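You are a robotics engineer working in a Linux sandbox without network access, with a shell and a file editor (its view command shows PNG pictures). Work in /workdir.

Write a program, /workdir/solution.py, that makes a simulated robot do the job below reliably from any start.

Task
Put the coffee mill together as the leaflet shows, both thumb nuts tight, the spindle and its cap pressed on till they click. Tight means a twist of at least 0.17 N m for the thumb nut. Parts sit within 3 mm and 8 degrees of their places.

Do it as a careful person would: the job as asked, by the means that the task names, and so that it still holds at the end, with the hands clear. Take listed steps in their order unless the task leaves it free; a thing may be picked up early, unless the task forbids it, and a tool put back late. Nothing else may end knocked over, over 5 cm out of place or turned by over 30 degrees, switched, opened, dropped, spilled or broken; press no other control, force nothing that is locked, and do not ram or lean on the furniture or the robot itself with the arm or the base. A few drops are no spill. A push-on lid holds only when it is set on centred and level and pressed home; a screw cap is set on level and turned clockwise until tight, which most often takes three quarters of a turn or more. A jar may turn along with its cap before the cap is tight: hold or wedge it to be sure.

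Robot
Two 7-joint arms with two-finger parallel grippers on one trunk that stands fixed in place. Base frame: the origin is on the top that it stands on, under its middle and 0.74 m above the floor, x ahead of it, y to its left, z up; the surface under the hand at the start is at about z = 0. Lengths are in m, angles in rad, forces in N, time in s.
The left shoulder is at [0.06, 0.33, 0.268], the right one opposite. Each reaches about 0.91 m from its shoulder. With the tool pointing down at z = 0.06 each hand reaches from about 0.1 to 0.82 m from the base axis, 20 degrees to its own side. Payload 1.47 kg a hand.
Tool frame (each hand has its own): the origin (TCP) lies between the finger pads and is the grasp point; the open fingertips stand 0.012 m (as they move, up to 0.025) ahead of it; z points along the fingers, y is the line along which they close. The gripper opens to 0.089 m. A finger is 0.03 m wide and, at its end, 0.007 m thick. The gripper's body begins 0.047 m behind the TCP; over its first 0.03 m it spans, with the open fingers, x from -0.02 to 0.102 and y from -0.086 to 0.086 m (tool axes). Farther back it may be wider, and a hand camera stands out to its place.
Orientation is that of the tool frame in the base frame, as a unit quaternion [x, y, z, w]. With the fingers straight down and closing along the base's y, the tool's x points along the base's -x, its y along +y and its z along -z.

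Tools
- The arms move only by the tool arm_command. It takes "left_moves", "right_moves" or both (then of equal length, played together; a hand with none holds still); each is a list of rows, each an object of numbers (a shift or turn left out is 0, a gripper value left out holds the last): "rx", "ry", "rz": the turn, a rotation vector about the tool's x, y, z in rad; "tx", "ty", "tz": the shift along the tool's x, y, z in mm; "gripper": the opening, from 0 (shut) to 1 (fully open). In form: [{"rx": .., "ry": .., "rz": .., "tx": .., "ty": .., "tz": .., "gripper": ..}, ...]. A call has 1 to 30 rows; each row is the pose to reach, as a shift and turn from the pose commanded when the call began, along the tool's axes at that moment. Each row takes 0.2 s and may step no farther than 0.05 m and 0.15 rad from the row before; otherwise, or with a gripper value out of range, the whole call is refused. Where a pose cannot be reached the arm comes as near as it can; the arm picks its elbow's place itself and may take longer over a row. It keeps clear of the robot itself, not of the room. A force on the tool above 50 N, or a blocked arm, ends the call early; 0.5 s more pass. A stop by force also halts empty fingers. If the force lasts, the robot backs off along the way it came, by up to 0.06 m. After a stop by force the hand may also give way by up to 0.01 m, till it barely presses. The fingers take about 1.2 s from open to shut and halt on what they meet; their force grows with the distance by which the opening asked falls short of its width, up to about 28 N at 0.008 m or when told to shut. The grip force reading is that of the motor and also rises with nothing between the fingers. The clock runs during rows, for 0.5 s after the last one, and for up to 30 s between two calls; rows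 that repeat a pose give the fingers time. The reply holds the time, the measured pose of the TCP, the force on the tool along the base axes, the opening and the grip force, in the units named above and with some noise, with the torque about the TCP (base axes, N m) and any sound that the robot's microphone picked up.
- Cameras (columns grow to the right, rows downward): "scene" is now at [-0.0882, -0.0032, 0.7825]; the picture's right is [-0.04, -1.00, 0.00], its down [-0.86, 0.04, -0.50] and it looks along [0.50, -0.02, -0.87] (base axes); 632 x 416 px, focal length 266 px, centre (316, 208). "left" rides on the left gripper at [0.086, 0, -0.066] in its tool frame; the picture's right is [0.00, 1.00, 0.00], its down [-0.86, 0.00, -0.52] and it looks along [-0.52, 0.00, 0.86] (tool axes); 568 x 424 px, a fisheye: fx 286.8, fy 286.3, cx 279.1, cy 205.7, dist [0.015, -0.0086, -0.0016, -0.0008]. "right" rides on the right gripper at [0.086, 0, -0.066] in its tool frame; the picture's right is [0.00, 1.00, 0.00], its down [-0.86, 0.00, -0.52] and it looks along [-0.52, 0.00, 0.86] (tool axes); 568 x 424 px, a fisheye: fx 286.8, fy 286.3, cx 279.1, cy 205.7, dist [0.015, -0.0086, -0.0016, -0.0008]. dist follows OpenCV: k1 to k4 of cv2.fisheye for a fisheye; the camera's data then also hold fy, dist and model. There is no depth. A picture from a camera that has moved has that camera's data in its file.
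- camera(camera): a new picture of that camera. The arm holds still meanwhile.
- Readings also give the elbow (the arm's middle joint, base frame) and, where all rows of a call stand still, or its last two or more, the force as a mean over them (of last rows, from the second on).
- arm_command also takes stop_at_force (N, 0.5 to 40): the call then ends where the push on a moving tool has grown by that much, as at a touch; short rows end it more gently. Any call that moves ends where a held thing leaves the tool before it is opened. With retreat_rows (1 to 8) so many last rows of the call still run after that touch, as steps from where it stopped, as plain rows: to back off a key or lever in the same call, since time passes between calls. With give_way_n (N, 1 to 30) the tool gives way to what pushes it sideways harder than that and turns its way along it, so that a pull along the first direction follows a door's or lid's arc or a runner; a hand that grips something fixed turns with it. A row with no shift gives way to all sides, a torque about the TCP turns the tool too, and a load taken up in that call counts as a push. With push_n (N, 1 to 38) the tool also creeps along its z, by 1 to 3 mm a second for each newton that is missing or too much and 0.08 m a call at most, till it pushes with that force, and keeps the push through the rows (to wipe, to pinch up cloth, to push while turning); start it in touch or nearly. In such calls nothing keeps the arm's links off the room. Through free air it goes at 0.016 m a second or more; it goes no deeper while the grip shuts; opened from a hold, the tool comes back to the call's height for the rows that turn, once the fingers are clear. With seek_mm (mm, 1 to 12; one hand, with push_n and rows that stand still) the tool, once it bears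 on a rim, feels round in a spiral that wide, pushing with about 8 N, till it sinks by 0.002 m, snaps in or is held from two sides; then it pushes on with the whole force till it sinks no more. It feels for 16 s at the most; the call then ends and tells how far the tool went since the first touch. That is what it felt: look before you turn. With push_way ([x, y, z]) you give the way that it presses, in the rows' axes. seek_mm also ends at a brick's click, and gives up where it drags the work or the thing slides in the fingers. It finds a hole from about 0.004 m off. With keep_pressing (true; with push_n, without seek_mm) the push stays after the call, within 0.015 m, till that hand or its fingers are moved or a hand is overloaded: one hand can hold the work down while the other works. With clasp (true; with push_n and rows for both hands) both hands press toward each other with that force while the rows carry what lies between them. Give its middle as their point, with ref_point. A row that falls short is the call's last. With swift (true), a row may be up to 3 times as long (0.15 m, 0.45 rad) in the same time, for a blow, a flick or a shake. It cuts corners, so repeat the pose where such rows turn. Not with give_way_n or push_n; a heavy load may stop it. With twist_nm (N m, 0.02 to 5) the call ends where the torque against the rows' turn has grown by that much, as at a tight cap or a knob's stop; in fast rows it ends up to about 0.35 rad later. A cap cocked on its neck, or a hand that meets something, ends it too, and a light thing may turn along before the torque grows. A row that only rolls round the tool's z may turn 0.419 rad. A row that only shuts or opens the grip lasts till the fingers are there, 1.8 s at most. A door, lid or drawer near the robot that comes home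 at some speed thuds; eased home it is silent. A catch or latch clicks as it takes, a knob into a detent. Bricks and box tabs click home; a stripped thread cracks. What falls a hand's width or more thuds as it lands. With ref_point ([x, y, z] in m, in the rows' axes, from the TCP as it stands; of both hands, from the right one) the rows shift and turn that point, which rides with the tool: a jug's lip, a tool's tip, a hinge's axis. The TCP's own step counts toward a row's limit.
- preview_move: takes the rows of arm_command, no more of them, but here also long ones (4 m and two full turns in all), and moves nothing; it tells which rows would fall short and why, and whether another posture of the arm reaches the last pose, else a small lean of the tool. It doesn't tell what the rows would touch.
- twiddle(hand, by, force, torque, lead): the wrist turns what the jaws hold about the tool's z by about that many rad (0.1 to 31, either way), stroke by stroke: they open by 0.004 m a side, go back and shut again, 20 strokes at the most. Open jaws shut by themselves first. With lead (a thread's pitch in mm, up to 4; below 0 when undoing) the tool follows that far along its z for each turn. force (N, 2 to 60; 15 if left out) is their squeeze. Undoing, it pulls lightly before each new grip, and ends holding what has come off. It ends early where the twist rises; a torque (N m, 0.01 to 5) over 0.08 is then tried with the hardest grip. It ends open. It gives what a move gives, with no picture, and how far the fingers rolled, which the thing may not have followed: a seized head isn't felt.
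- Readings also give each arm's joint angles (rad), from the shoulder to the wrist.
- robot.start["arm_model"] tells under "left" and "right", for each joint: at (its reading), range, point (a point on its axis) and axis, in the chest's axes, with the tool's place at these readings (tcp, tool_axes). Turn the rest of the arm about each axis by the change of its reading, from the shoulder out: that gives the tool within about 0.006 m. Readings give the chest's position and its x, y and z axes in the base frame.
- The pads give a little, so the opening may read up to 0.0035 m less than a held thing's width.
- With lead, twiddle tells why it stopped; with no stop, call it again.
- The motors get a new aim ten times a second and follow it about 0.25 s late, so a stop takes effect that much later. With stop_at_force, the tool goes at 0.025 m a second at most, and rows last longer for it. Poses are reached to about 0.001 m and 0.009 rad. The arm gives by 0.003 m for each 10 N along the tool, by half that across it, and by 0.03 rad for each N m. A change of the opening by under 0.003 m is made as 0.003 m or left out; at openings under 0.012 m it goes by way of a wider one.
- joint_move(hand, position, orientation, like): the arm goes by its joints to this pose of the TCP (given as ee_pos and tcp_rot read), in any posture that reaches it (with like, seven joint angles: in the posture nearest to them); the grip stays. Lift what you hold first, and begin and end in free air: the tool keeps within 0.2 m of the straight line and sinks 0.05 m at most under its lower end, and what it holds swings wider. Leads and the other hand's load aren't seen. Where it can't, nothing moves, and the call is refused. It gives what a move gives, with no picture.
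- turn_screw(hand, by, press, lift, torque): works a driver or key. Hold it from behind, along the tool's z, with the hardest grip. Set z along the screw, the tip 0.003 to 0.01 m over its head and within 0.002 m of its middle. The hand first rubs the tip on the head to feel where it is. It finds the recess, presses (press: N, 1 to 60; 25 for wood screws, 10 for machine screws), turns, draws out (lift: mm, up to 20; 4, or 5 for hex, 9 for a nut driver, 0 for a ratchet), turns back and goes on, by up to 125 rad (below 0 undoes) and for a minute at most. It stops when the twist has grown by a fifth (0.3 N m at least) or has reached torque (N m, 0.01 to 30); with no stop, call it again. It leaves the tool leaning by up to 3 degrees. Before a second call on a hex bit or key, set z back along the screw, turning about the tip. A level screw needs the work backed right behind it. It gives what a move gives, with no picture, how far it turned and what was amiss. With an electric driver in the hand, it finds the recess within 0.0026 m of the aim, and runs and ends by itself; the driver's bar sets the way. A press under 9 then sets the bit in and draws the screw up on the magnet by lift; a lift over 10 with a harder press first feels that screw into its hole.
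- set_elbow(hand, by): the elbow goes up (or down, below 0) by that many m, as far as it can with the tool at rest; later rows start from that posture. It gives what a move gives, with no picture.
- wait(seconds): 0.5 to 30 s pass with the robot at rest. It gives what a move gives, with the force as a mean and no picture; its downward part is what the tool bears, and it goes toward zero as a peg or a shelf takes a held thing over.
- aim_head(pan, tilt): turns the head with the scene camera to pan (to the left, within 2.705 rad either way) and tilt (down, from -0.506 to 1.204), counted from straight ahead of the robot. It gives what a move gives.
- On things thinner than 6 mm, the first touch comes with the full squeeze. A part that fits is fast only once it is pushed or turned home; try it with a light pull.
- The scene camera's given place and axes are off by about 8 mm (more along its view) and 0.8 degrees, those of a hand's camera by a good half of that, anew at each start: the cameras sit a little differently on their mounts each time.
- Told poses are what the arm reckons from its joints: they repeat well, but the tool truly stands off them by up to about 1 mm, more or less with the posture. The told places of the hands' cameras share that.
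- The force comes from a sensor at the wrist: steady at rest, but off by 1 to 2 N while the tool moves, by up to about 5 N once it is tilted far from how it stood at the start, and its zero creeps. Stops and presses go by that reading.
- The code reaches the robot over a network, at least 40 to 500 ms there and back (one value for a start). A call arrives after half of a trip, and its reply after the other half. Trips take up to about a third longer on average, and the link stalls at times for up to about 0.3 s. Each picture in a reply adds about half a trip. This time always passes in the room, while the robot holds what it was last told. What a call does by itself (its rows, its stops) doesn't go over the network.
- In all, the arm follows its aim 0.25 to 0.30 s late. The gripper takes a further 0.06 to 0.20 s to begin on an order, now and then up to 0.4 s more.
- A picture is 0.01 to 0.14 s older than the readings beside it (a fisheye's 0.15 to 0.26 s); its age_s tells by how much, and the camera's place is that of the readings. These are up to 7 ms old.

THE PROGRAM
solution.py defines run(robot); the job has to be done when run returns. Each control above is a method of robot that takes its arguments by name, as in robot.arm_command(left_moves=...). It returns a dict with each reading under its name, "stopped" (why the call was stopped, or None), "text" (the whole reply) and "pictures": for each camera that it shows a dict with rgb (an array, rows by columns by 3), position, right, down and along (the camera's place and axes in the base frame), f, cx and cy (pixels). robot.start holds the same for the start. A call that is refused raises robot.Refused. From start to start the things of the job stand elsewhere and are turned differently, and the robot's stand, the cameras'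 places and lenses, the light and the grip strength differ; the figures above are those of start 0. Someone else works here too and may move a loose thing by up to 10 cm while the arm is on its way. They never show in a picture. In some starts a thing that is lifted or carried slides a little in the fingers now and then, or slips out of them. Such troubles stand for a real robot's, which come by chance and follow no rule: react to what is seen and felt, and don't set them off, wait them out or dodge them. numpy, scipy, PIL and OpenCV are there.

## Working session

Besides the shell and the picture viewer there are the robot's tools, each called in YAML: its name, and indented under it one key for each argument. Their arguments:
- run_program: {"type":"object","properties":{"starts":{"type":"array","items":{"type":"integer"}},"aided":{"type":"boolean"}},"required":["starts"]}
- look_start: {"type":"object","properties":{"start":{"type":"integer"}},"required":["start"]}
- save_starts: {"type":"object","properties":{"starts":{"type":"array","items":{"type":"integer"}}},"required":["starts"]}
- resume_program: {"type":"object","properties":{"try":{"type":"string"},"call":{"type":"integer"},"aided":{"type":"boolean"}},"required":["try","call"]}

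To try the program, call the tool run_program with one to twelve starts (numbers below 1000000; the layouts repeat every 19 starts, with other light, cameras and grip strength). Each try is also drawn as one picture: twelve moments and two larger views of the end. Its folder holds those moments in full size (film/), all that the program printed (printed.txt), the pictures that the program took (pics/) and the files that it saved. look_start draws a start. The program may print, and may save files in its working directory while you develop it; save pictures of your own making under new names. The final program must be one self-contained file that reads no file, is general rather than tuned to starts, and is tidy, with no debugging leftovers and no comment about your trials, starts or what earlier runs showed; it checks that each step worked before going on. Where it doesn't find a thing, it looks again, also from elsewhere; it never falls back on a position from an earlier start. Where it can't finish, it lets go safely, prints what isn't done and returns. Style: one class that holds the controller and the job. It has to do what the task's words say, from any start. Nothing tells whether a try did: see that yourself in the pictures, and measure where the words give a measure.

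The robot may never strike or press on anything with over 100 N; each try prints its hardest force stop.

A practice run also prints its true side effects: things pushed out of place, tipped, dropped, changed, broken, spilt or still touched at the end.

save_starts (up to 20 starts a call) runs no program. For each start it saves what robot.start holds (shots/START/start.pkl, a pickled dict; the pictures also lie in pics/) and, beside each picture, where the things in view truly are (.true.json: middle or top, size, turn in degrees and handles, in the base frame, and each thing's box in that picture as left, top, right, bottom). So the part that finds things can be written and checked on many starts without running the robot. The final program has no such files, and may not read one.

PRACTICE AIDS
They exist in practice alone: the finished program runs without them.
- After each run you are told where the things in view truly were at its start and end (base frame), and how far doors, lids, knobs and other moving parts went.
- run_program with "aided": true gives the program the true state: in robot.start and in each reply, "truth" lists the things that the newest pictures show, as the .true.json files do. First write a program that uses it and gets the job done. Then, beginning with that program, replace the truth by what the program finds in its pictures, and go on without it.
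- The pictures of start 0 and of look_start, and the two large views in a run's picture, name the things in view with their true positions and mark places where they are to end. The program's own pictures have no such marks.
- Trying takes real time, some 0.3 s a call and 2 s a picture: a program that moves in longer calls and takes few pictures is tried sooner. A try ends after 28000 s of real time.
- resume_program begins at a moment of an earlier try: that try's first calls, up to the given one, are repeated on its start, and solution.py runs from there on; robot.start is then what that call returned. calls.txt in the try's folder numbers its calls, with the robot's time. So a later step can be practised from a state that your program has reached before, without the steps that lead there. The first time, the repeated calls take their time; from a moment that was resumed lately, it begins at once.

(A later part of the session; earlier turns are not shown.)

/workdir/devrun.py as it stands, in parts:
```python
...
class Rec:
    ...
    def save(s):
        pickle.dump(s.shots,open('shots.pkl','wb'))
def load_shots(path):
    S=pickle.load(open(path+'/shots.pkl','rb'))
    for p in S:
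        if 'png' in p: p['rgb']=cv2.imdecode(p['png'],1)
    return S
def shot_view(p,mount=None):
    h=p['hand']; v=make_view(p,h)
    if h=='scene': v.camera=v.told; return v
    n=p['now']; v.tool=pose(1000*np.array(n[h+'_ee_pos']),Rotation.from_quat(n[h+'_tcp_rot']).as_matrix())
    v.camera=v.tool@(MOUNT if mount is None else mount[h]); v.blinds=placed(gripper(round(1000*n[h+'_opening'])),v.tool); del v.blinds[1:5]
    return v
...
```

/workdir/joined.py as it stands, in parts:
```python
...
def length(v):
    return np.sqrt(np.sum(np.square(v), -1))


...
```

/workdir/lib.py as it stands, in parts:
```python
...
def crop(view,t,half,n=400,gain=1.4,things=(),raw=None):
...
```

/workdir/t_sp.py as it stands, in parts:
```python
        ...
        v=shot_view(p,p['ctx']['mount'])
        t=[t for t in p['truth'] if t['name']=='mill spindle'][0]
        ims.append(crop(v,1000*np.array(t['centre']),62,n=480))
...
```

```bash
cd /workdir && awk '/checkpoint spindle/{f=1} /checkpoint cone/{f=0} f' runs/031_start43/log.txt | grep -E 'poke|pressed|TRUE|Trouble|in hand|plan|inspected|snap|heard|on top|seated|hardest.*stopped \(|force on the tool rose above' | cut -c1-220 | grep -v '^  poke' ; echo; awk '/checkpoint spindle/{f=1} /checkpoint cone/{f=0} f' runs/031_start103/log.txt | grep -E 'poke|pressed|TRUE|Trouble|in hand|plan|inspected|snap|heard|on top|seated' | cut -c1-220; awk '/checkpoint cap/{f=1} f' runs/031_start103/log.txt | grep -E 'pressed|Trouble|snap|heard|on top|seated' | cut -c1-200
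```

```text
  plan spindle | spindle spindle left 0 81.5 0.4
    TRUE hold spindle [-1.06 -0.35 -0.25] tilt 0 0.3 
    TRUE hold spindle [-0.58 -0.65 12.65] tilt 0 0.3 SLID
  in hand [-0.02  0.11  0.08 -0.09 -0.  ] [ 1.21  0.1   1.85 -0.65  0.  ] 0.03 0.03
Trouble at 278 s, with the spindle: the spindle would not go on.
    TRUE hold spindle [-0.1   0.04 12.87] tilt 0 0.3 SLID
  in hand [-0.41 -0.5   0.06  0.01 -0.  ] [  4.99  -0.47 -12.13  -3.22   0.  ] 0.1 -0.04
Trouble at 329 s, with the spindle: the spindle would not go on.
    TRUE hold spindle [-0.1   0.29 12.58] tilt 1 0.1 SLID
  in hand [-0.34 -0.14  0.07 -0.03  0.  ] [  0.56  -0.25 -12.62   0.13  -0.  ] 0.09 -0.09
Trouble at 346 s, with the spindle: the spindle would not go on.
  inspected [('spindle', -0.73, 1), ('spindle', -0.1, 0), ('spindle', 0.09, 0), ('spindle', 0.54, 90)]
    TRUE spindle [0.142, -0.02, 0.004] tilt 90 | believed []
  inspected [('spindle', np.float64(0.65), 90), ('spindle', np.float64(0.04), 0), ('spindle', np.float64(0.06), 0), ('spindle', np.float64(0.65), 90)]
    TRUE spindle [0.142, -0.02, 0.004] tilt 90 | believed [[142.8, -22.1, 3.8]]
  plan spindle | spindle spindle right -90 76.0 4.9
Trouble at 466 s, with the spindle: the fingers did not close on the spindle.
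  inspected [('spindle', np.float64(-0.24), 90), ('spindle', np.float64(0.03), 0), ('spindle', np.float64(-0.13), 0), ('spindle', np.float64(0.3), 80)]
    TRUE spindle [0.191, 0.026, 0.004] tilt 90 | believed []
  inspected [('spindle', np.float64(-0.17), 79), ('spindle', 0.0, 0), ('spindle', np.float64(-0.34), 0), ('spindle', np.float64(0.21), 90)]
    TRUE spindle [0.191, 0.026, 0.004] tilt 90 | believed []
  inspected [('spindle', np.float64(0.74), 90), ('spindle', np.float64(0.17), 0), ('spindle', np.float64(-0.27), 0), ('spindle', np.float64(0.75), 90)]
    TRUE spindle [0.191, 0.026, 0.004] tilt 90 | believed [[190.8, 26.4, 3.8]]
  plan spindle | spindle spindle right 90 76.0 4.3
    TRUE hold spindle [ 0.62  1.07 -0.2 ] tilt 90 90.0 
    TRUE hold spindle [ 0.24 -0.67  0.06] tilt 180 0.3 
  in hand [-0.25 -0.39  0.82 -0.14 -0.  ] [ 1.4  -0.41  1.31 -1.6   0.  ] -0.04 -0.02
359 t=745.7 arm_command right {'stop_at_force': 18, 'rows': 14, 'last': {'tx': 11.2, 'ty': 0.06, 'tz': -0.04}} p [353.7, -63.4, 131.8] F [0.5, 5.3, -3.9] M [-0.19, 0.12, 0.27] o 0.0 g 17.8 heard: snap stopped in row 14 (
Trouble at 748 s, with the spindle: the spindle slipped out of the fingers.
  seated [ 0.68  0.83 -0.01  0.15  0.  ] 0.46 236
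  pressed 22 False [-0.7 -1.   1.5]
  pressed 32 False [ 0.  -0.1  1.3]
  on top -0.05855455602568327

  plan spindle | spindle spindle left 0 81.5 0.5
    TRUE hold spindle [-0.42  0.45 -0.25] tilt 0 0.2 
141 t=321.2 arm_command left {'rows': 1, 'last': {'gripper': 0.23}} p [360.3, 214.5, 233.7] F [0.2, -0.1, 0.0] M [0.0, 0.08, 0.03] o 19.8 g 0.1 heard: thud
Trouble at 321 s, with the spindle: TEST DROP of the spindle.
  inspected [('spindle', 0.79, 71), ('spindle', 0.43, 0), ('spindle', 0.27, 0), ('spindle', 0.65, 76)]
    TRUE spindle [0.351, 0.242, 0.032] tilt 112 | believed [[352.4, 241.4, 29.4]]
  plan spindle | spindle spindle left -14 94.0 1.9
Trouble at 366 s, with the spindle: the spindle is no longer where it was.
  inspected [('spindle', 0.35, 90), ('spindle', 0.43, 0), ('spindle', 0.33, 0), ('spindle', 0.55, 82)]
    TRUE spindle [0.351, 0.242, 0.032] tilt 112 | believed []
Trouble at 587 s, with the spindle: the spindle was not found.
  inspected [('spindle', 0.57, 75), ('spindle', 0.62, 0), ('spindle', 0.46, 0), ('spindle', 0.66, 75)]
    TRUE spindle [0.351, 0.242, 0.032] tilt 112 | believed [[352.6, 241.5, 25.5]]
  plan spindle | spindle spindle left 19 96.5 2.4
    TRUE hold spindle [ 4.06 -0.35 -1.11] tilt 112 72.5 SLID
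    TRUE hold spindle [ 4.18 -0.5   0.13] tilt 176 0.1 SLID
  in hand [ 0.23  0.05 -0.52  0.5   0.  ] [-3.24  0.19 -5.15  0.37  0.  ] 0.06 0.06
  poke [0. 0.] [-0.23  0.27] 1.9 [-0.11  0.49  1.  ] False
  pressed 18 False [ 0.5 -0.8  1.9]
Trouble at 671 s, with the spindle: the spindle would not go on.
    TRUE hold spindle [ 2.58  0.33 -0.96] tilt 176 0.1 SLID
  in hand [ 0.49 -0.15  0.21 -0.11  0.  ] [-2.1  -0.08 -3.57  0.22  0.  ] 0.08 0.06
  poke [0. 0.] [-0.1   0.43] 2.0 [-0.46  0.43  1.  ] False
293 t=684.3 arm_command left {'stop_at_force': 18, 'rows': 14, 'last': {'tx': 3.63, 'ty': 0.03, 'tz': 10.6}} p [187.3, 62.9, 177.8] F [-1.2, 2.4, 2.3] M [0.1, -0.03, -0.03] o 8.0 g 28.2 heard: snap stopped in row 10 (lef
  pressed 18 True [-1.2  2.4  2.3]
  seated [-0.09  0.14  0.18 -0.05 -0.  ] 0.53 115
  pressed 12 False [-0.2  0.4  2. ]
  pressed 18 False [-1.5  4.4 17.8]
Trouble at 3400 s, with the cap: the cap would not go on.
  pressed 12 False [ 0.1 -0.2  2.1]
  pressed 18 False [-0.1 -1.   2. ]
Trouble at 3434 s, with the cap: the cap would not go on.
  pressed 12 False [0.7 0.7 1.9]
  pressed 18 False [0.4 1.4 1.8]
  seated [0.36 0.8  0.41 0.42 0.  ] 0.6 115
  pressed 22 False [0.3 0.1 2.3]
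  pressed 32 False [0.5 0.1 2.9]
  on top -0.1531813440675478
  seated [ 0.45  0.2  -2.72  1.01 -0.  ] 0.52 182
```

```bash
cd /workdir && grep -n -m1 -B14 -A3 'stops so far' runs/031_start43/log.txt | cut -c1-330; ls runs/031_start43
```

```text
428-361 t=752.2 arm_command right {'stop_at_force': 15, 'rows': 5, 'last': {'tx': -98.3, 'ty': -0.31, 'tz': -0.03}} p [352.3, -67.1, 230.5] F [-2.1, 0.1, -1.8] M [-0.18, 0.13, 0.27] o 11.9 g 0.1 
429-  again bridge False
430-  again washer []
431-  again crank []
432-  again cap False
433-  again ring False
434-  again nut []
435-  again cone []
436-  again spring []
437-  again nut False
438-  again hopper False
439-  again grip False
440-  again collar False
441-362 t=758.2 joint_move right {} p [346.2, -92.6, 182.1] F [4.1, -10.4, 5.2] M [-0.06, -0.04, 0.06] o 17.5 g 9.5 
442:363 t=759.3 arm_command right {'rows': 1, 'last': {'tx': -4.44, 'ty': -3.75, 'tz': 32.18, 'rz': -0.02}} p [346.1, -92.8, 181.0] F [-2.4, -7.3, 4.9] M [0.05, 0.03, 0.06] o 20.0 g 18.8 stops so far: 1, the hardest at 50 N stopped in row 1 (right hand): the force on the tool passed its limit at 50 N (the readings are from after
443-364 t=763.1 joint_move right {} p [309.8, -324.9, 460.0] F [-0.2, -0.4, 0.3] M [0.1, 0.0, 0.0] o 21.3 g 0.0 stops so far: 1, the hardest at 50 N
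444-365 t=766.9 joint_move right {} p [343.2, -88.0, 179.5] F [-0.2, -0.4, 0.0] M [0.09, 0.01, 0.01] o 21.3 g 0.1 stops so far: 1, the hardest at 50 N
445-366 t=767.9 arm_command right {'rows': 1, 'last': {'tx': -0.51, 'tz': 29.67, 'rx': 0.01}} p [343.5, -88.1, 150.0] F [-0.3, -0.7, -0.3] M [0.12, -0.03, 0.01] o 21.3 g 0.0 stops so far: 1, the hardest at 50 N
calls.txt
film
film.png
log.txt
pics
printed.txt
shots.pkl
solution.py
state_bridge.pkl
state_cap.pkl
state_collar.pkl
state_cone.pkl
state_crank.pkl
state_drawer.pkl
state_first_nut.pkl
state_grip.pkl
state_hopper.pkl
state_ring.pkl
state_second_nut.pkl
state_spindle.pkl
state_spring.pkl
state_washer.pkl
```

```bash
cd /workdir && cat > t_spn.py <<'EOF'
from devrun import *
import sys
run=sys.argv[1]; S=load_shots('runs/'+run); ims=[]
for i,p in enumerate(S):
    if p['hand']=='scene' or not p.get('truth'): continue
    t=[t for t in p['truth'] if t['name']=='mill spindle']
    if not t: continue
    t=t[0]; v=shot_view(p,p['ctx']['mount']); c=1000*np.array(t['centre']); d=length(c-v.camera[:3,3])
    if d<float(sys.argv[2]) and p['tag']=='spindle':
        print(i,round(d),{k:t[k] for k in t if k not in('name','box')})
        im=crop(v,c,65,420); cv2.putText(im,f"{i} t{t['tilt']}",(5,20),0,.6,(255,255,0),2); ims.append(im)
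save('v/a.png',ims[:16],4)
EOF
python t_spn.py 031_start43 260
```

```text
25 189 {'centre': [0.443, 0.056, 0.063], 'size': [0.008, 0.008, 0.11], 'yaw': -90.0, 'tilt': 0, 'foot_top_z': [0.008, 0.118]}
26 145 {'centre': [0.443, 0.056, 0.063], 'size': [0.008, 0.008, 0.11], 'yaw': -90.0, 'tilt': 0, 'foot_top_z': [0.008, 0.118]}
27 154 {'centre': [0.343, -0.09, 0.133], 'size': [0.008, 0.008, 0.11], 'yaw': -91.0, 'tilt': 0, 'foot_top_z': [0.078, 0.188]}
28 154 {'centre': [0.342, -0.089, 0.132], 'size': [0.008, 0.008, 0.11], 'yaw': 30.0, 'tilt': 0, 'foot_top_z': [0.077, 0.187]}
29 154 {'centre': [0.342, -0.089, 0.132], 'size': [0.008, 0.008, 0.11], 'yaw': -30.0, 'tilt': 1, 'foot_top_z': [0.077, 0.187]}
40 186 {'centre': [0.142, -0.02, 0.004], 'size': [0.008, 0.008, 0.11], 'yaw': 44.0, 'tilt': 90, 'foot_top_z': [-0.001, 0.01]}
64 164 {'centre': [0.191, 0.026, 0.004], 'size': [0.008, 0.008, 0.11], 'yaw': 44.0, 'tilt': 90, 'foot_top_z': [0.0, 0.008]}
65 115 {'centre': [0.192, 0.027, 0.004], 'size': [0.008, 0.008, 0.11], 'yaw': 42.0, 'tilt': 90, 'foot_top_z': [0.0, 0.008]}
66 115 {'centre': [0.341, -0.089, 0.145], 'size': [0.008, 0.008, 0.11], 'yaw': -18.0, 'tilt': 180, 'foot_top_z': [0.09, 0.2]}
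67 139 {'centre': [0.343, -0.089, 0.115], 'size': [0.008, 0.008, 0.11], 'yaw': -15.0, 'tilt': 180, 'foot_top_z': [0.06, 0.17]}
68 147 {'centre': [0.343, -0.089, 0.115], 'size': [0.008, 0.008, 0.11], 'yaw': -15.0, 'tilt': 180, 'foot_top_z': [0.06, 0.17]}
69 216 {'centre': [0.343, -0.089, 0.115], 'size': [0.008, 0.008, 0.11], 'yaw': -15.0, 'tilt': 180, 'foot_top_z': [0.06, 0.17]}
```

View /workdir/v/a.png

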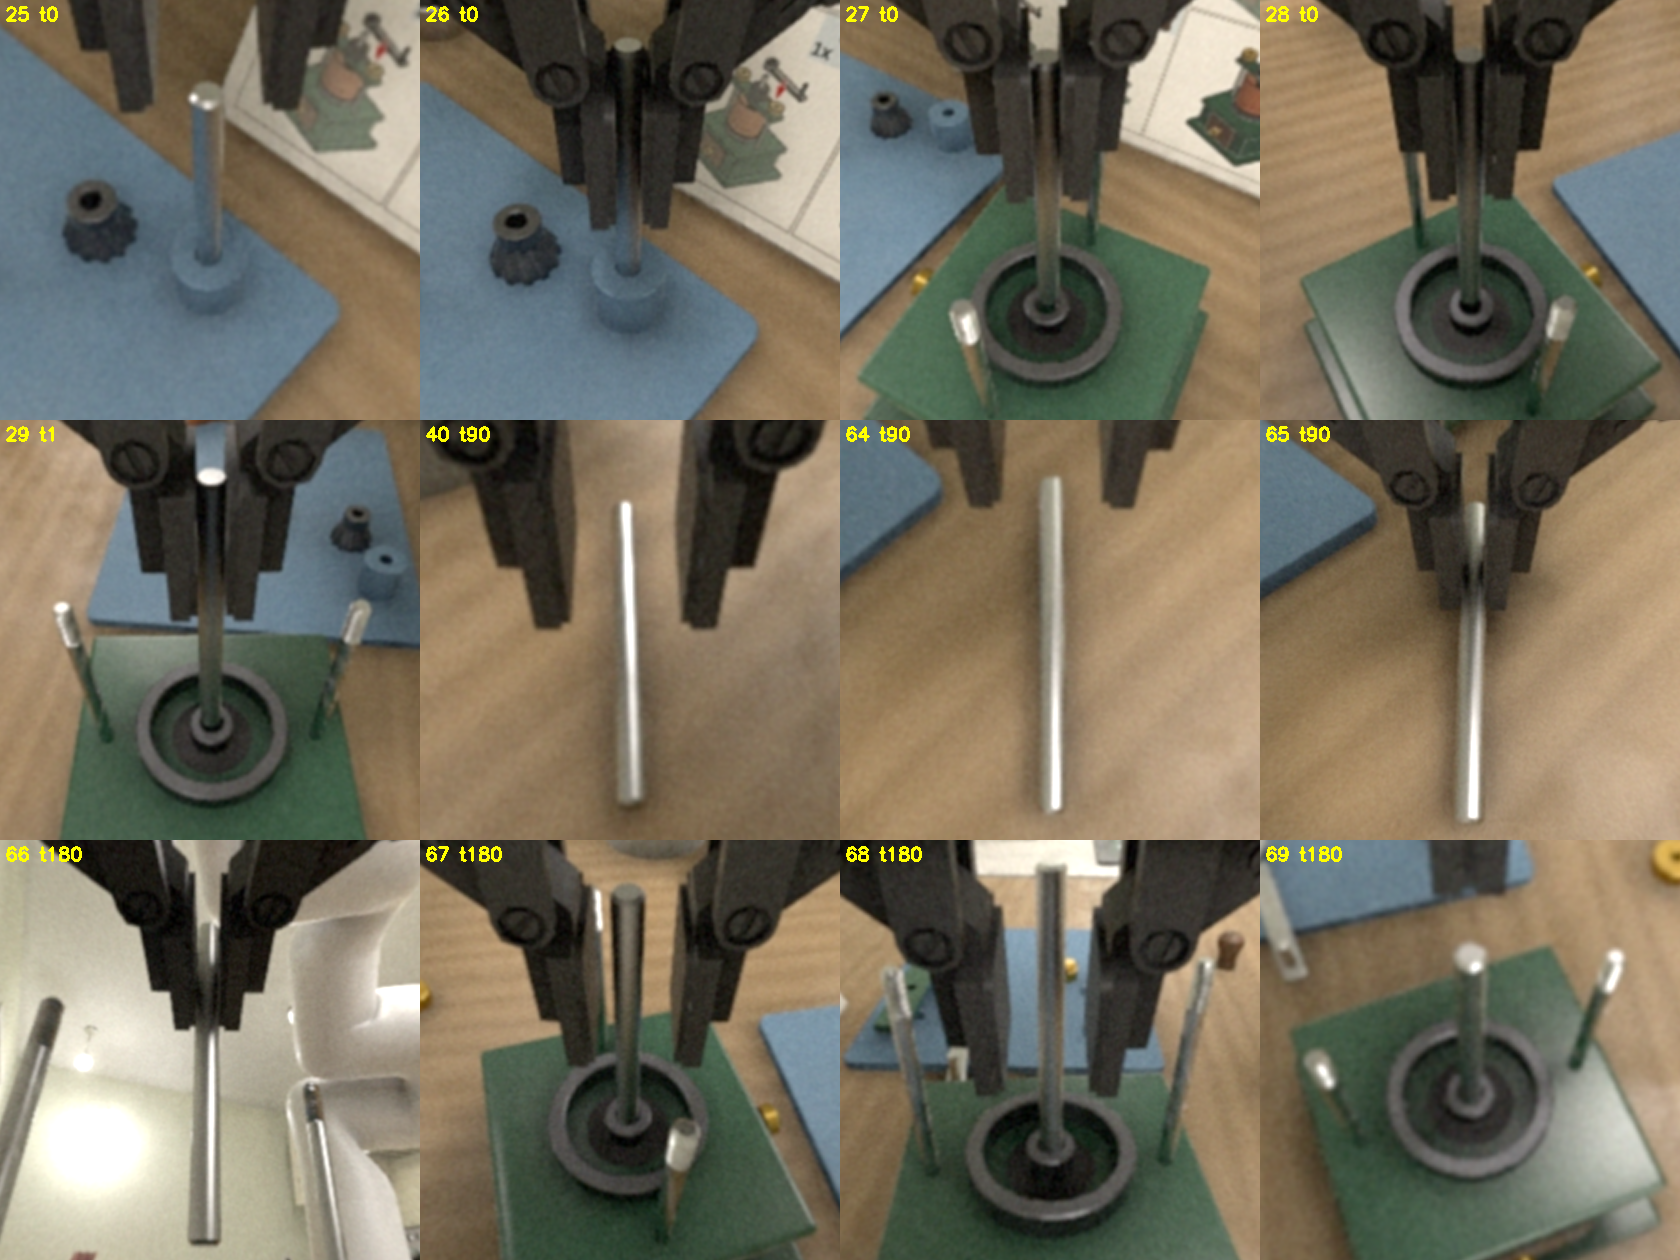

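```bash
cd /workdir && grep -l -E 'TRUE hold spindle.*tilt (1[5-8][0-9]) ' runs/0*/log.txt; echo; grep -H -B3 -A2 'pressed 32 False' runs/0[23]*/log.txt | grep -E 'pressed|on top' | cut -c1-120; echo; grep -H -E 'TRUE hold spindle.*SLID' runs/0[23]*/log.txt | awk -F: '!s[$1]++' | cut -c1-140; echo; grep -l 'checkpoint cone' runs/0[23]*/log.txt | wc -l; for k in ring spring washer collar bridge; do echo $k $(grep -l -E "TRUE hold $k.*tilt (1[5-8][0-9]) " runs/0*/log.txt); done
```

```text
runs/023_start3/log.txt
runs/031_start103/log.txt
runs/031_start43/log.txt

runs/022_start18/log.txt-  pressed 22 False [-1.8  1.  -0.3]
runs/022_start18/log.txt:  pressed 32 False [-1.6  0.8  0.3]
runs/022_start18/log.txt-  on top 0.7 0.7444536625307592
runs/025_start31/log.txt-  pressed 22 False [0.3 0.  0.5]
runs/025_start31/log.txt:  pressed 32 False [-0.1  0.   0.8]
runs/025_start31/log.txt-  on top 0.14599273687386471
runs/031_start103/log.txt-  pressed 22 False [0.3 0.1 2.3]
runs/031_start103/log.txt:  pressed 32 False [0.5 0.1 2.9]
runs/031_start103/log.txt-  on top -0.1531813440675478
runs/031_start43/log.txt-  pressed 22 False [-0.7 -1.   1.5]
runs/031_start43/log.txt:  pressed 32 False [ 0.  -0.1  1.3]
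runs/031_start43/log.txt-  on top -0.05855455602568327
runs/031_start43/log.txt-  pressed 22 False [-2.  -1.2  2.7]
runs/031_start43/log.txt:  pressed 32 False [-2.1 -1.1  2.7]
runs/031_start43/log.txt-  on top -0.8554962026363739

runs/023_start3/log.txt:    TRUE hold spindle [-2.89  1.15  1.44] tilt 179 0.0 SLID
runs/026_start33/log.txt:    TRUE hold spindle [11.43  0.6  21.03] tilt 18 0.1 SLID
runs/030_start52/log.txt:    TRUE hold spindle [ 0.55 -0.36  9.65] tilt 1 0.2 SLID
runs/030_start59/log.txt:    TRUE hold spindle [-1.33  0.3  -3.86] tilt 0 0.0 SLID
runs/031_start103/log.txt:    TRUE hold spindle [ 4.06 -0.35 -1.11] tilt 112 72.5 SLID
runs/031_start43/log.txt:    TRUE hold spindle [-0.58 -0.65 12.65] tilt 0 0.3 SLID

58
ring
spring runs/031_start103/log.txt runs/031_start104/log.txt
washer
collar runs/026_start33/log.txt
bridge
```

```bash
cd /workdir && awk '/checkpoint spindle/{f=1} /checkpoint cone/{f=0} f' runs/031_start43/log.txt | grep -v -E 'camera|again' | cut -c1-200 | awk 'NR<=60' | grep -E 'poke|Trouble|TRUE' ; awk '/checkpoint spindle/{f=1} /checkpoint cone/{f=0} f' runs/031_start43/log.txt | grep -A14 'Trouble at 346' | cut -c1-220;  sed -n '418,428p' runs/031_start43/log.txt | cut -c1-330;  sed -n '441,452p' runs/031_start43/log.txt | cut -c1-200
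```

```text
    TRUE hold spindle [-1.06 -0.35 -0.25] tilt 0 0.3 
    TRUE hold spindle [-0.58 -0.65 12.65] tilt 0 0.3 SLID
  poke [0. 0.] [ 0.08 -0.18] 14.1 [ 0.43 -0.43  0.6 ] False
  poke [-0.8  0. ] [-0.69  0.12] 14.0 [ 0.55 -0.27  0.4 ] False
  poke [0.6 0.4] [ 0.14 -0.1 ] 14.1 [-0.02 -0.72  0.5 ] False
  poke [0.  0.8] [-0.16  0.86] 15.8 [ 0.6  -1.41 -0.8 ] False
Trouble at 278 s, with the spindle: the spindle would not go on.
    TRUE hold spindle [-0.1   0.04 12.87] tilt 0 0.3 SLID
  poke [0. 0.] [-0.26  0.37] 14.2 [-0.38 -0.61  0.3 ] False
  poke [1. 0.] [ 1.38 -0.09] 14.3 [-0.68 -0.2   0.9 ] False
  poke [ 0.  -0.8] [-0.59 -0.12] 14.1 [-0.14 -0.17  0.6 ] False
  poke [ 0.4 -0.8] [ 0.28 -0.82] 14.0 [-0.4   0.15  0.9 ] False
  poke [0.6 0.6] [0.59 0.43] 14.4 [-0.32 -1.47  0.5 ] False
  poke [-0.8 -1.2] [-1.2  -0.94] 14.2 [-0.44  0.24  0.5 ] False
  poke [-3.   0.8] [-3.57  0.61] 14.4 [-0.11 -0.71  0.6 ] False
Trouble at 346 s, with the spindle: the spindle would not go on.
178 t=348.4 arm_command left {'stop_at_force': 15, 'rows': 3, 'last': {'tx': -0.06, 'ty': -0.07, 'tz': -47.2}} p [344.5, -88.9, 229.8] F [0.3, 0.0, -0.5] M [-0.01, 0.04, 0.0] o 8.1 g 24.0 
179 t=350.3 arm_command left {'rows': 1, 'last': {'tx': -0.04, 'ty': -0.04, 'tz': -30.2}} p [343.7, -89.0, 259.4] F [0.3, 0.4, -0.5] M [-0.06, 0.03, 0.03] o 8.1 g 24.1 
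180 t=354.1 joint_move left {} p [184.6, -64.0, 259.6] F [0.5, 0.1, -0.3] M [-0.02, 0.08, 0.01] o 8.1 g 23.5 
181 t=355.7 arm_command left {'rows': 4, 'last': {'tx': 0.16, 'ty': -0.23, 'tz': 122.73}} p [184.7, -63.1, 137.0] F [0.3, 0.2, -0.1] M [-0.04, 0.04, 0.02] o 8.1 g 23.9 
182 t=358.8 arm_command left {'stop_at_force': 2.5, 'rows': 22, 'last': {'tx': -0.16, 'ty': 0.43, 'tz': 52.8}} p [184.5, -64.0, 101.7] F [0.2, 0.5, 0.6] M [-0.02, 0.07, 0.02] o 8.1 g 24.2 stopped in row 12 (left hand): t
183 t=360.2 arm_command left {'rows': 1, 'last': {'gripper': 0.23}} p [184.5, -64.1, 101.6] F [0.4, 0.2, 0.2] M [-0.04, 0.05, 0.02] o 20.0 g 0.1 
184 t=361.6 arm_command left {'rows': 3, 'last': {'tx': 0.04, 'ty': -0.09, 'tz': -50.0}} p [184.5, -63.9, 152.6] F [0.2, 0.4, 0.1] M [-0.06, 0.03, 0.01] o 20.0 g 0.0 
185 t=362.6 arm_command left {'rows': 1, 'last': {'tz': -27.4}} p [184.3, -64.2, 179.2] F [0.6, 0.2, 0.1] M [-0.02, 0.09, 0.01] o 20.0 g 0.1 
186 t=367.6 joint_move left {} p [310.1, 325.3, 459.2] F [0.4, 0.2, 0.1] M [-0.04, 0.06, 0.02] o 20.0 g 0.1 
187 t=371.1 joint_move right {} p [271.1, -43.9, 266.1] F [-0.3, -1.2, 0.2] M [0.21, -0.04, -0.01] o 88.8 g 0.0 
189 camera right shot 30
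190 t=375.1 joint_move right {} p [143.6, 15.3, 265.7] F [-0.5, -0.7, 0.0] M [0.13, -0.06, 0.01] o 88.8 g 0.0 
192 camera right shot 31
193 t=378.9 joint_move right {} p [150.1, -82.2, 295.4] F [-0.4, -0.6, 0.4] M [0.11, -0.05, 0.02] o 88.8 g 0.1 
  poke [ 0.6 -0.8] [ 0.38 -0.07] 12.1 [ 1.11 -2.02 -2.3 ] False
355 t=736.3 arm_command right {'stop_at_force': 5, 'rows': 2, 'last': {'tx': -4.0, 'ty': -0.92, 'tz': 0.43, 'rx': -0.01}} p [350.6, -67.3, 152.0] F [-2.2, -0.3, -2.1] M [-0.15, 0.11, 0.26] o 8.1 g 23.6 
356 t=738.0 arm_command right {'stop_at_force': 3.0, 'rows': 14, 'last': {'tx': 20.4, 'ty': 0.56, 'tz': 0.09}} p [351.4, -67.7, 147.6] F [-1.7, -0.4, -2.2] M [-0.19, 0.11, 0.24] o 8.1 g 24.0 stopped in row 5 (right hand): the force on the tool changed by as much as was asked; the commanded pose now lies on the row's line, as far
  poke [ 0.8 -1. ] [ 0.76 -0.67] 12.1 [ 1.05 -1.39 -2.2 ] False
357 t=739.2 arm_command right {'stop_at_force': 5, 'rows': 2, 'last': {'tx': -3.99, 'ty': 1.29, 'tz': -0.96}} p [353.0, -67.7, 151.8] F [-2.4, 0.1, -2.1] M [-0.15, 0.11, 0.3] o 8.1 g 23.5 
358 t=742.2 arm_command right {'stop_at_force': 3.0, 'rows': 14, 'last': {'tx': 20.4, 'ty': -0.17, 'tz': -0.5, 'ry': 0.01}} p [353.0, -67.7, 138.4] F [-2.1, -0.3, -1.0] M [-0.19, 0.12, 0.26] o 8.1 g 23.8 stopped in row 11 (right hand): the force on the tool changed by as much as was asked; the commanded pose now lies on the row'
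  poke [-0.2  0.6] [0.11 0.79] 2.9 [ 1.12 -1.8  -1.  ] False
359 t=745.7 arm_command right {'stop_at_force': 18, 'rows': 14, 'last': {'tx': 11.2, 'ty': 0.06, 'tz': -0.04}} p [353.7, -63.4, 131.8] F [0.5, 5.3, -3.9] M [-0.19, 0.12, 0.27] o 0.0 g 17.8 heard: snap stopped in row 14 (right hand): the force on the tool changed by as much as was asked; the commanded pose now lies on the row's l
360 t=747.5 arm_command right {'rows': 1, 'last': {'gripper': 0.14}} p [353.7, -63.2, 131.7] F [-2.3, -0.2, -1.8] M [-0.17, 0.12, 0.27] o 11.9 g 0.1 
Trouble at 748 s, with the spindle: the spindle slipped out of the fingers.
361 t=752.2 arm_command right {'stop_at_force': 15, 'rows': 5, 'last': {'tx': -98.3, 'ty': -0.31, 'tz': -0.03}} p [352.3, -67.1, 230.5] F [-2.1, 0.1, -1.8] M [-0.18, 0.13, 0.27] o 11.9 g 0.1 
362 t=758.2 joint_move right {} p [346.2, -92.6, 182.1] F [4.1, -10.4, 5.2] M [-0.06, -0.04, 0.06] o 17.5 g 9.5 
363 t=759.3 arm_command right {'rows': 1, 'last': {'tx': -4.44, 'ty': -3.75, 'tz': 32.18, 'rz': -0.02}} p [346.1, -92.8, 181.0] F [-2.4, -7.3, 4.9] M [0.05, 0.03, 0.06] o 20.0 g 18.8 stops so far: 1, 
364 t=763.1 joint_move right {} p [309.8, -324.9, 460.0] F [-0.2, -0.4, 0.3] M [0.1, 0.0, 0.0] o 21.3 g 0.0 stops so far: 1, the hardest at 50 N
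365 t=766.9 joint_move right {} p [343.2, -88.0, 179.5] F [-0.2, -0.4, 0.0] M [0.09, 0.01, 0.01] o 21.3 g 0.1 stops so far: 1, the hardest at 50 N
366 t=767.9 arm_command right {'rows': 1, 'last': {'tx': -0.51, 'tz': 29.67, 'rx': 0.01}} p [343.5, -88.1, 150.0] F [-0.3, -0.7, -0.3] M [0.12, -0.03, 0.01] o 21.3 g 0.0 stops so far: 1, the hardest a
368 camera right shot 67
369 t=770.5 arm_command right {'rows': 1, 'last': {'tx': 0.39, 'ty': -0.28, 'tz': -29.8}} p [343.5, -88.3, 180.1] F [-0.4, -0.4, 0.4] M [0.1, -0.03, 0.0] o 21.3 g 0.1 stops so far: 1, the hardest at 5
370 t=773.2 joint_move right {} p [342.8, -67.5, 180.0] F [-0.7, -0.4, -0.1] M [0.07, -0.07, 0.01] o 21.3 g 0.1 stops so far: 1, the hardest at 50 N
371 t=774.3 arm_command right {'rows': 1, 'last': {'tx': 7.66, 'ty': 0.07, 'tz': 31.93}} p [342.8, -68.3, 146.9] F [-0.7, 0.1, 0.1] M [0.02, -0.07, 0.02] o 21.3 g 0.1 stops so far: 1, the hardest at 5
373 camera right shot 68
  seated [ 0.68  0.83 -0.01  0.15  0.  ] 0.46 236
374 t=780.6 arm_command right {'stop_at_force': 15, 'rows': 5, 'last': {'tx': -19.85, 'ty': 0.24, 'tz': -80.28}} p [343.2, -68.1, 229.9] F [-0.5, -0.4, 0.2] M [0.1, -0.04, 0.01] o 21.3 g 0.0 stops so 
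```

```bash
cd /workdir && for r in 025_start31 022_start18 023_start3; do echo == $r; grep -E 'checkpoint (spindle|cone|cap|grip)|heard: (snap|pop|click)|pressed|on top|Trouble.*(cap|spindle|grip)' runs/$r/log.txt | sed -E 's/^([0-9]+ t=[0-9.]+ [a-z_]+).*(heard: [a-z, ]+).*/\1 \2/' | cut -c1-130; done; grep -h -o -E 'heard: [a-z]+(, [a-z]+)*' runs/0[23]*/log.txt | sort | uniq -c
```

```text
== 025_start31
--- checkpoint spindle after call 125 t 252.1
146 t=286.0 arm_command heard: snap stopped in row 
  pressed 18 True [-0.1  0.   0.7]
--- checkpoint cone after call 150 t 289.5
--- checkpoint cap after call 505 t 1183.5
531 t=1228.6 arm_command heard: snap stopped in row 
  pressed 12 True [-0.2 -1.1  0.4]
--- checkpoint grip after call 535 t 1232.0
551 t=1257.6 arm_command heard: pop, pop stopped in row 
Trouble at 1301 s, with the grip: the grip would not go on.
--- checkpoint spindle after call 604 t 1326.1
611 t=1339.6 arm_command heard: snap, snap stopped in row 
  pressed 22 True [-0.7  0.1  0.4]
  on top -0.2541831600327953
--- checkpoint cap after call 612 t 1340.6
  pressed 22 False [0.3 0.  0.5]
  pressed 32 False [-0.1  0.   0.8]
  on top 0.14599273687386471
--- checkpoint grip after call 621 t 1359.0
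== 022_start18
--- checkpoint spindle after call 167 t 331.8
187 t=358.6 arm_command heard: snap stopped in row 
  pressed 18 True [-2.1  0.9  0.8]
--- checkpoint cone after call 191 t 362.1
--- checkpoint cap after call 554 t 1235.8
  pressed 12 False [ 0.6 -0.4  8.1]
573 t=1266.0 arm_command heard: snap
  pressed 18 True [-1.5 -5.7 18.9]
--- checkpoint grip after call 577 t 1270.0
616 t=1329.0 arm_command heard: pop stopped in row 
--- checkpoint spindle after call 625 t 1338.6
632 t=1351.3 arm_command heard: snap stopped in row 
  pressed 22 True [-1.3  1.4 -0.3]
  on top 1.8 0.5443119080666463
--- checkpoint cap after call 633 t 1352.3
  pressed 22 False [-1.8  1.  -0.3]
  pressed 32 False [-1.6  0.8  0.3]
  on top 0.7 0.7444536625307592
--- checkpoint grip after call 642 t 1369.7
== 023_start3
--- checkpoint spindle after call 101 t 201.1
175 t=333.3 arm_command heard: snap stopped in row 
  pressed 18 True [ 0.7 -2.6  1.4]
--- checkpoint cone after call 179 t 337.2
      1 heard: pop
      1 heard: pop, pop
    107 heard: snap
      1 heard: snap, snap
     28 heard: thud
      1 heard: thud, thud
```

```bash
cd /workdir && for s in 101 102 103 104 105 106; do echo == $s; grep -E 'Trouble|    TRUE [a-z]+ \[|inspected|dragged' runs/031_start$s/log.txt | sed 's/np.float64//g' | cut -c1-175 | awk '/Trouble/{f=1} f' | head -42; done
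```

```text
== 101
Trouble at 384 s, with the ring: TEST DROP of the ring.
  inspected [('ring', 0.86, 0), ('ring', 0.86, 0), ('ring', 0.88, 0)]
    TRUE ring [0.459, 0.483, 0.012] tilt 0 | believed [[458.1, 483.6, 11.9]]
  inspected [('nut', 0.84, 52), ('nut', 0.51, 2), ('nut', 0.84, 52)]
    TRUE nut [0.481, -0.327, 0.011] tilt 51 | believed [[481.1, -326.9, 10.8]]
    TRUE nut [0.278, 0.066, 0.137] tilt 0 | believed [[481.1, -326.9, 10.8]]
Trouble at 844 s, with the second nut: TEST DROP of the nut.
Trouble at 986 s, with the second nut: the nut was not found.
Trouble at 1122 s, with the second nut: the nut was not found.
Trouble at 1256 s, with the second nut: the nut was not found.
Trouble at 1392 s, with the second nut: the nut was not found.
Trouble at 1527 s, with the second nut: the nut was not found.
Trouble at 1661 s, with the second nut: the nut was not found.
Trouble at 1797 s, with the second nut: the nut was not found.
Trouble at 1932 s, with the second nut: the nut was not found.
Trouble at 2066 s, with the second nut: the nut was not found.
Trouble at 2202 s, with the second nut: the nut was not found.
Trouble at 2339 s, with the second nut: the nut was not found.
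Trouble at 2473 s, with the second nut: the nut was not found.
Trouble at 2609 s, with the second nut: the nut was not found.
Trouble at 2744 s, with the second nut: the nut was not found.
Trouble at 2883 s, with the second nut: the nut was not found.
== 102
Trouble at 318 s, with the cone: TEST DROP of the cone.
  inspected [('cone', 0.86, 0), ('cone', 0.86, 0), ('cone', 0.47, 20)]
    TRUE cone [0.449, 0.387, 0.02] tilt 0 | believed [[449.0, 386.4, 19.9]]
Trouble at 372 s, with the cone: the cone slipped out of the fingers.
  inspected [('cone', 0.82, 0), ('cone', 0.82, 0), ('cone', 0.36, 20)]
    TRUE cone [0.452, 0.387, 0.02] tilt 0 | believed [[452.1, 386.7, 19.9]]
Trouble at 482 s, with the ring: the ring slipped out of the fingers.
  inspected [('ring', 0.88, 0), ('ring', 0.88, 0), ('ring', 0.9, 0)]
    TRUE ring [0.548, 0.306, 0.012] tilt 0 | believed [[548.2, 305.4, 11.9]]
  inspected [('spring', 0.84, 0), ('spring', 0.24, 0), ('spring', 0.84, 0), ('spring', 0.84, 0)]
    TRUE spring [0.353, 0.323, 0.019] tilt 0 | believed [[352.7, 322.5, 18.6]]
Trouble at 666 s, with the washer: TEST DROP of the washer.
  inspected [('washer', 0.85, 44), ('washer', 0.29, 0), ('washer', 0.51, 0), ('washer', 0.85, 44)]
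    TRUE washer [0.286, 0.334, 0.017] tilt 43 | believed [[286.3, 333.4, 17.5]]
Trouble at 732 s, with the washer: the washer slipped out of the fingers.
  inspected [('washer', 1.08, 0), ('washer', 0.14, 0), ('washer', 1.08, 0), ('washer', 1.08, 0)]
    TRUE washer [0.332, 0.34, 0.01] tilt 0 | believed [[332.3, 340.4, 9.8]]
Trouble at 881 s, with the bridge: TEST DROP of the bridge.
  inspected [('bridge', 0.59, 1), ('bridge', 0.64, 0), ('bridge', 0.49, 3), ('bridge', 0.59, 1)]
    TRUE bridge [0.462, -0.126, 0.02] tilt 0 | believed [[461.9, -150.4, 19.4]]
Trouble at 1015 s, with the bridge: the bridge would not go on.
Trouble at 1080 s, with the bridge: the bridge would not go on.
Trouble at 1144 s, with the bridge: the bridge would not go on.
Trouble at 1171 s, with the bridge: no way for the arm.
  inspected [('bridge', 0.56, 0), ('bridge', 0.07, 0), ('bridge', 1.02, 0), ('bridge', 1.02, 0)]
    TRUE bridge [0.14, 0.163, 0.004] tilt 0 | believed [[140.1, 163.4, 3.4]]
  inspected [('nut', -0.01, 28), ('nut', 0.09, 0), ('nut', 0.16, 54)]
    TRUE nut [0.435, -0.039, 0.007] tilt 0 | believed []
    TRUE nut [0.305, 0.106, 0.137] tilt 0 | believed []
  inspected [('nut', (1.0), 0), ('nut', (1.0), 0), ('nut', (1.02), 0)]
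    TRUE nut [0.435, -0.039, 0.007] tilt 0 | believed [[435.2, -39.1, 7.0]]
    TRUE nut [0.305, 0.106, 0.137] tilt 0 | believed [[435.2, -39.1, 7.0]]
Trouble at 1851 s, with the collar: the collar slipped out of the fingers.
  inspected [('collar', 1.0, 0), ('collar', 1.0, 0), ('collar', 0.57, 18)]
    TRUE collar [0.364, -0.136, 0.017] tilt 0 | believed [[363.3, -136.1, 16.8]]
  inspected [('crank', 0.83, 10), ('crank', 0.83, 10), ('crank', 0.83, 10)]
    TRUE crank [0.508, -0.319, 0.017] tilt 11 | believed [[507.6, -319.3, 16.5]]
== 103
Trouble at 200 s, with the drawer: no way for the arm.
  inspected [('drawer', 0.85, 0), ('drawer', 0.85, 0), ('drawer', 0.85, 0)]
    TRUE drawer [0.448, 0.484, 0.019] tilt 0 | believed [[448.3, 483.9, 19.0]]
Trouble at 321 s, with the spindle: TEST DROP of the spindle.
  inspected [('spindle', 0.79, 71), ('spindle', 0.43, 0), ('spindle', 0.27, 0), ('spindle', 0.65, 76)]
    TRUE spindle [0.351, 0.242, 0.032] tilt 112 | believed [[352.4, 241.4, 29.4]]
Trouble at 366 s, with the spindle: the spindle is no longer where it was.
  inspected [('spindle', 0.35, 90), ('spindle', 0.43, 0), ('spindle', 0.33, 0), ('spindle', 0.55, 82)]
    TRUE spindle [0.351, 0.242, 0.032] tilt 112 | believed []
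Trouble at 587 s, with the spindle: the spindle was not found.
  inspected [('spindle', 0.57, 75), ('spindle', 0.62, 0), ('spindle', 0.46, 0), ('spindle', 0.66, 75)]
    TRUE spindle [0.351, 0.242, 0.032] tilt 112 | believed [[352.6, 241.5, 25.5]]
Trouble at 671 s, with the spindle: the spindle would not go on.
Trouble at 826 s, with the spring: TEST DROP of the spring.
  inspected [('spring', 0.51, 83), ('spring', 0.24, 0), ('spring', 0.3, 0), ('spring', 0.39, 82)]
    TRUE spring [0.322, 0.287, 0.015] tilt 90 | believed []
  inspected [('spring', 0.0, 72), ('spring', (0.08), 0), ('spring', 0.0, 0), ('spring', 0.0, 0)]
    TRUE spring [0.322, 0.287, 0.015] tilt 90 | believed []
Trouble at 1151 s, with the spring: the spring was not found.
  inspected [('spring', 0.5, 83), ('spring', 0.22, 0), ('spring', 0.32, 0), ('spring', 0.49, 83)]
    TRUE spring [0.322, 0.287, 0.015] tilt 90 | believed []
  inspected [('spring', (0.06), 0), ('spring', (0.11), 0), ('spring', (0.13), 0), ('spring', 0.0, 90)]
    TRUE spring [0.322, 0.287, 0.015] tilt 90 | believed []
Trouble at 1546 s, with the spring: the spring was not found.
  inspected [('spring', 0.36, 78), ('spring', 0.23, 0), ('spring', 0.33, 0), ('spring', 0.4, 81)]
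    TRUE spring [0.322, 0.287, 0.015] tilt 90 | believed []
  inspected [('spring', (0.04), 0), ('spring', (0.1), 0), ('spring', (0.1), 0), ('spring', (0.22), 65)]
    TRUE spring [0.322, 0.287, 0.015] tilt 90 | believed []
Trouble at 1942 s, with the spring: the spring was not found.
Trouble at 2098 s, with the spring: the spring was not found.
  inspected [('spring', 0.5, 83), ('spring', 0.23, 0), ('spring', 0.34, 0), ('spring', 0.51, 83)]
    TRUE spring [0.322, 0.287, 0.015] tilt 90 | believed [[322.3, 287.1, 16.1]]
  inspected [('spring', 0.9, 0), ('spring', 0.25, 0), ('spring', 0.89, 0), ('spring', 0.72, 21)]
    TRUE spring [0.308, 0.364, 0.019] tilt 180 | believed [[308.5, 364.1, 18.6]]
  inspected [('hopper', 0.83, 11), ('hopper', 0.65, 7), ('hopper', 0.83, 11)]
    TRUE hopper [0.176, 0.416, 0.03] tilt 11 | believed [[175.8, 416.8, 30.5]]
Trouble at 2472 s, with the hopper: TEST DROP of the hopper.
  inspected [('hopper', 0.7, 90), ('hopper', 0.39, 0), ('hopper', 0.7, 90)]
    TRUE hopper [0.069, 0.449, 0.03] tilt 90 | believed [[69.4, 448.9, 30.1]]
Trouble at 2532 s, with the hopper: no way for the arm.
  inspected [('hopper', 0.87, 90), ('hopper', 0.31, 0), ('hopper', 0.87, 90)]
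    TRUE hopper [0.448, 0.464, 0.03] tilt 90 | believed [[448.3, 464.1, 30.1]]
== 104
Trouble at 431 s, with the spring: TEST DROP of the spring.
  inspected [('spring', 0.57, 90), ('spring', 0.2, 0), ('spring', 0.37, 0), ('spring', 0.53, 90)]
    TRUE spring [0.224, 0.307, 0.015] tilt 90 | believed []
  inspected [('spring', (0.41), 90), ('spring', (0.18), 0), ('spring', (0.18), 0), ('spring', (0.4), 90)]
    TRUE spring [0.224, 0.307, 0.015] tilt 90 | believed []
Trouble at 611 s, with the spring: the spring was not found.
  inspected [('spring', 0.59, 90), ('spring', 0.22, 0), ('spring', 0.39, 0), ('spring', 0.49, 83)]
    TRUE spring [0.224, 0.307, 0.015] tilt 90 | believed [[224.7, 306.7, 14.9]]
Trouble at 858 s, with the first nut: TEST DROP of the nut.
  inspected [('nut', 0.06, 16), ('nut', 1.02, 0), ('nut', 1.03, 0)]
    TRUE nut [0.228, -0.29, 0.007] tilt 0 | believed [[227.8, -290.6, 7.0]]
    TRUE nut [0.268, 0.158, 0.137] tilt 0 | believed [[227.8, -290.6, 7.0]]
Trouble at 1111 s, with the second nut: the nut slipped out of the fingers.
  inspected [('nut', 1.06, 0), ('nut', 1.06, 0), ('nut', 1.06, 0)]
    TRUE nut [0.231, -0.293, 0.007] tilt 0 | believed [[231.7, -293.6, 7.0]]
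    TRUE nut [0.268, 0.158, 0.137] tilt 0 | believed [[231.7, -293.6, 7.0]]
Trouble at 1465 s, with the collar: TEST DROP of the collar.
  inspected [('collar', 0.94, 90), ('collar', 0.44, 0), ('collar', 0.95, 90)]
    TRUE collar [0.374, 0.013, 0.014] tilt 90 | believed [[374.4, 13.2, 14.9]]
  inspected [('grip', 0.69, 0), ('grip', 0.69, 0), ('grip', 0.7, 0)]
    TRUE grip [0.196, -0.002, 0.018] tilt 0 | believed [[196.2, -1.9, 17.5]]
== 105
Trouble at 393 s, with the ring: TEST DROP of the ring.
  inspected [('ring', 0.8, 0), ('ring', 0.8, 0), ('ring', 0.81, 0)]
    TRUE ring [0.576, 0.424, 0.012] tilt 0 | believed [[576.1, 424.3, 11.9]]
Trouble at 514 s, with the spring: the fingers did not close on the spring.
  inspected [('spring', (-0.19), 0), ('spring', (0.06), 0), ('spring', (-0.14), 0), ('spring', (-0.16), 55)]
    TRUE spring [0.295, 0.403, 0.019] tilt 0 | believed []
  inspected [('spring', (0.47), 22), ('spring', (-0.1), 0), ('spring', (0.83), 0), ('spring', (0.66), 22)]
    TRUE spring [0.295, 0.403, 0.019] tilt 0 | believed [[294.7, 403.0, 18.6]]
Trouble at 757 s, with the first nut: TEST DROP of the nut.
  inspected [('nut', 0.44, 0), ('nut', 0.55, 0), ('nut', 0.79, 179)]
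    TRUE nut [0.462, 0.0, 0.007] tilt 180 | believed [[461.7, 0.2, 7.1]]
    TRUE nut [0.297, 0.096, 0.137] tilt 0 | believed [[461.7, 0.2, 7.1]]
  inspected [('nut', 0.81, 90), ('nut', 0.49, 0), ('nut', 0.81, 90)]
    TRUE nut [0.368, 0.296, 0.02] tilt 90 | believed [[368.1, 295.8, 20.1]]
    TRUE nut [0.297, 0.096, 0.137] tilt 0 | believed [[368.1, 295.8, 20.1]]
  inspected [('collar', 0.88, 27), ('collar', 0.52, 11), ('collar', 0.88, 27)]
    TRUE collar [0.419, -0.292, 0.014] tilt 26 | believed [[419.2, -291.9, 13.2]]
  inspected [('crank', 0.81, 11), ('crank', 0.81, 11), ('crank', 0.81, 11)]
    TRUE crank [0.246, -0.062, 0.019] tilt 9 | believed [[246.0, -62.1, 16.9]]
  inspected [('grip', 0.8, 0), ('grip', 0.83, 0), ('grip', 0.81, 0)]
    TRUE grip [0.559, -0.188, 0.018] tilt 0 | believed [[559.6, -187.8, 17.5]]
Trouble at 1745 s, with the grip: TEST DROP of the grip.
  inspected [('grip', 0.61, 82), ('grip', 0.27, 0), ('grip', 0.61, 82)]
    TRUE grip [0.504, -0.169, 0.012] tilt 82 | believed []
Trouble at 1945 s, with the grip: the grip was not found.
  inspected [('grip', 0.62, 82), ('grip', 0.24, 0), ('grip', 0.63, 82)]
    TRUE grip [0.504, -0.169, 0.012] tilt 82 | believed [[504.2, -168.8, 11.9]]
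== 106
Trouble at 568 s, with the hopper: TEST DROP of the hopper.
  inspected [('hopper', 0.88, 9), ('hopper', 0.59, 0), ('hopper', 0.88, 9)]
    TRUE hopper [0.201, 0.272, 0.029] tilt 9 | believed [[200.6, 271.7, 29.8]]
  inspected [('crank', 0.94, 0), ('crank', 0.94, 0), ('crank', 0.6, 8)]
    TRUE crank [0.215, -0.582, 0.013] tilt 0 | believed [[216.2, -582.7, 12.5]]
Trouble at 1280 s, with the cap: TEST DROP of the cap.
  inspected [('cap', 1.0, 0), ('cap', 1.0, 0), ('cap', 1.0, 0)]
    TRUE cap [0.32, -0.384, 0.016] tilt 0 | believed [[320.6, -384.2, 16.4]]
  inspected [('grip', 0.9, 0), ('grip', 0.91, 0), ('grip', 0.91, 0)]
    TRUE grip [0.334, -0.304, 0.026] tilt 0 | believed [[334.4, -304.2, 25.5]]
Trouble at 1382 s, with the grip: TEST DROP of the grip.
  inspected [('grip', 0.81, 82), ('grip', 0.2, 5), ('grip', 0.81, 82)]
    TRUE grip [0.332, -0.297, 0.02] tilt 81 | believed [[333.4, -296.5, 19.8]]
```

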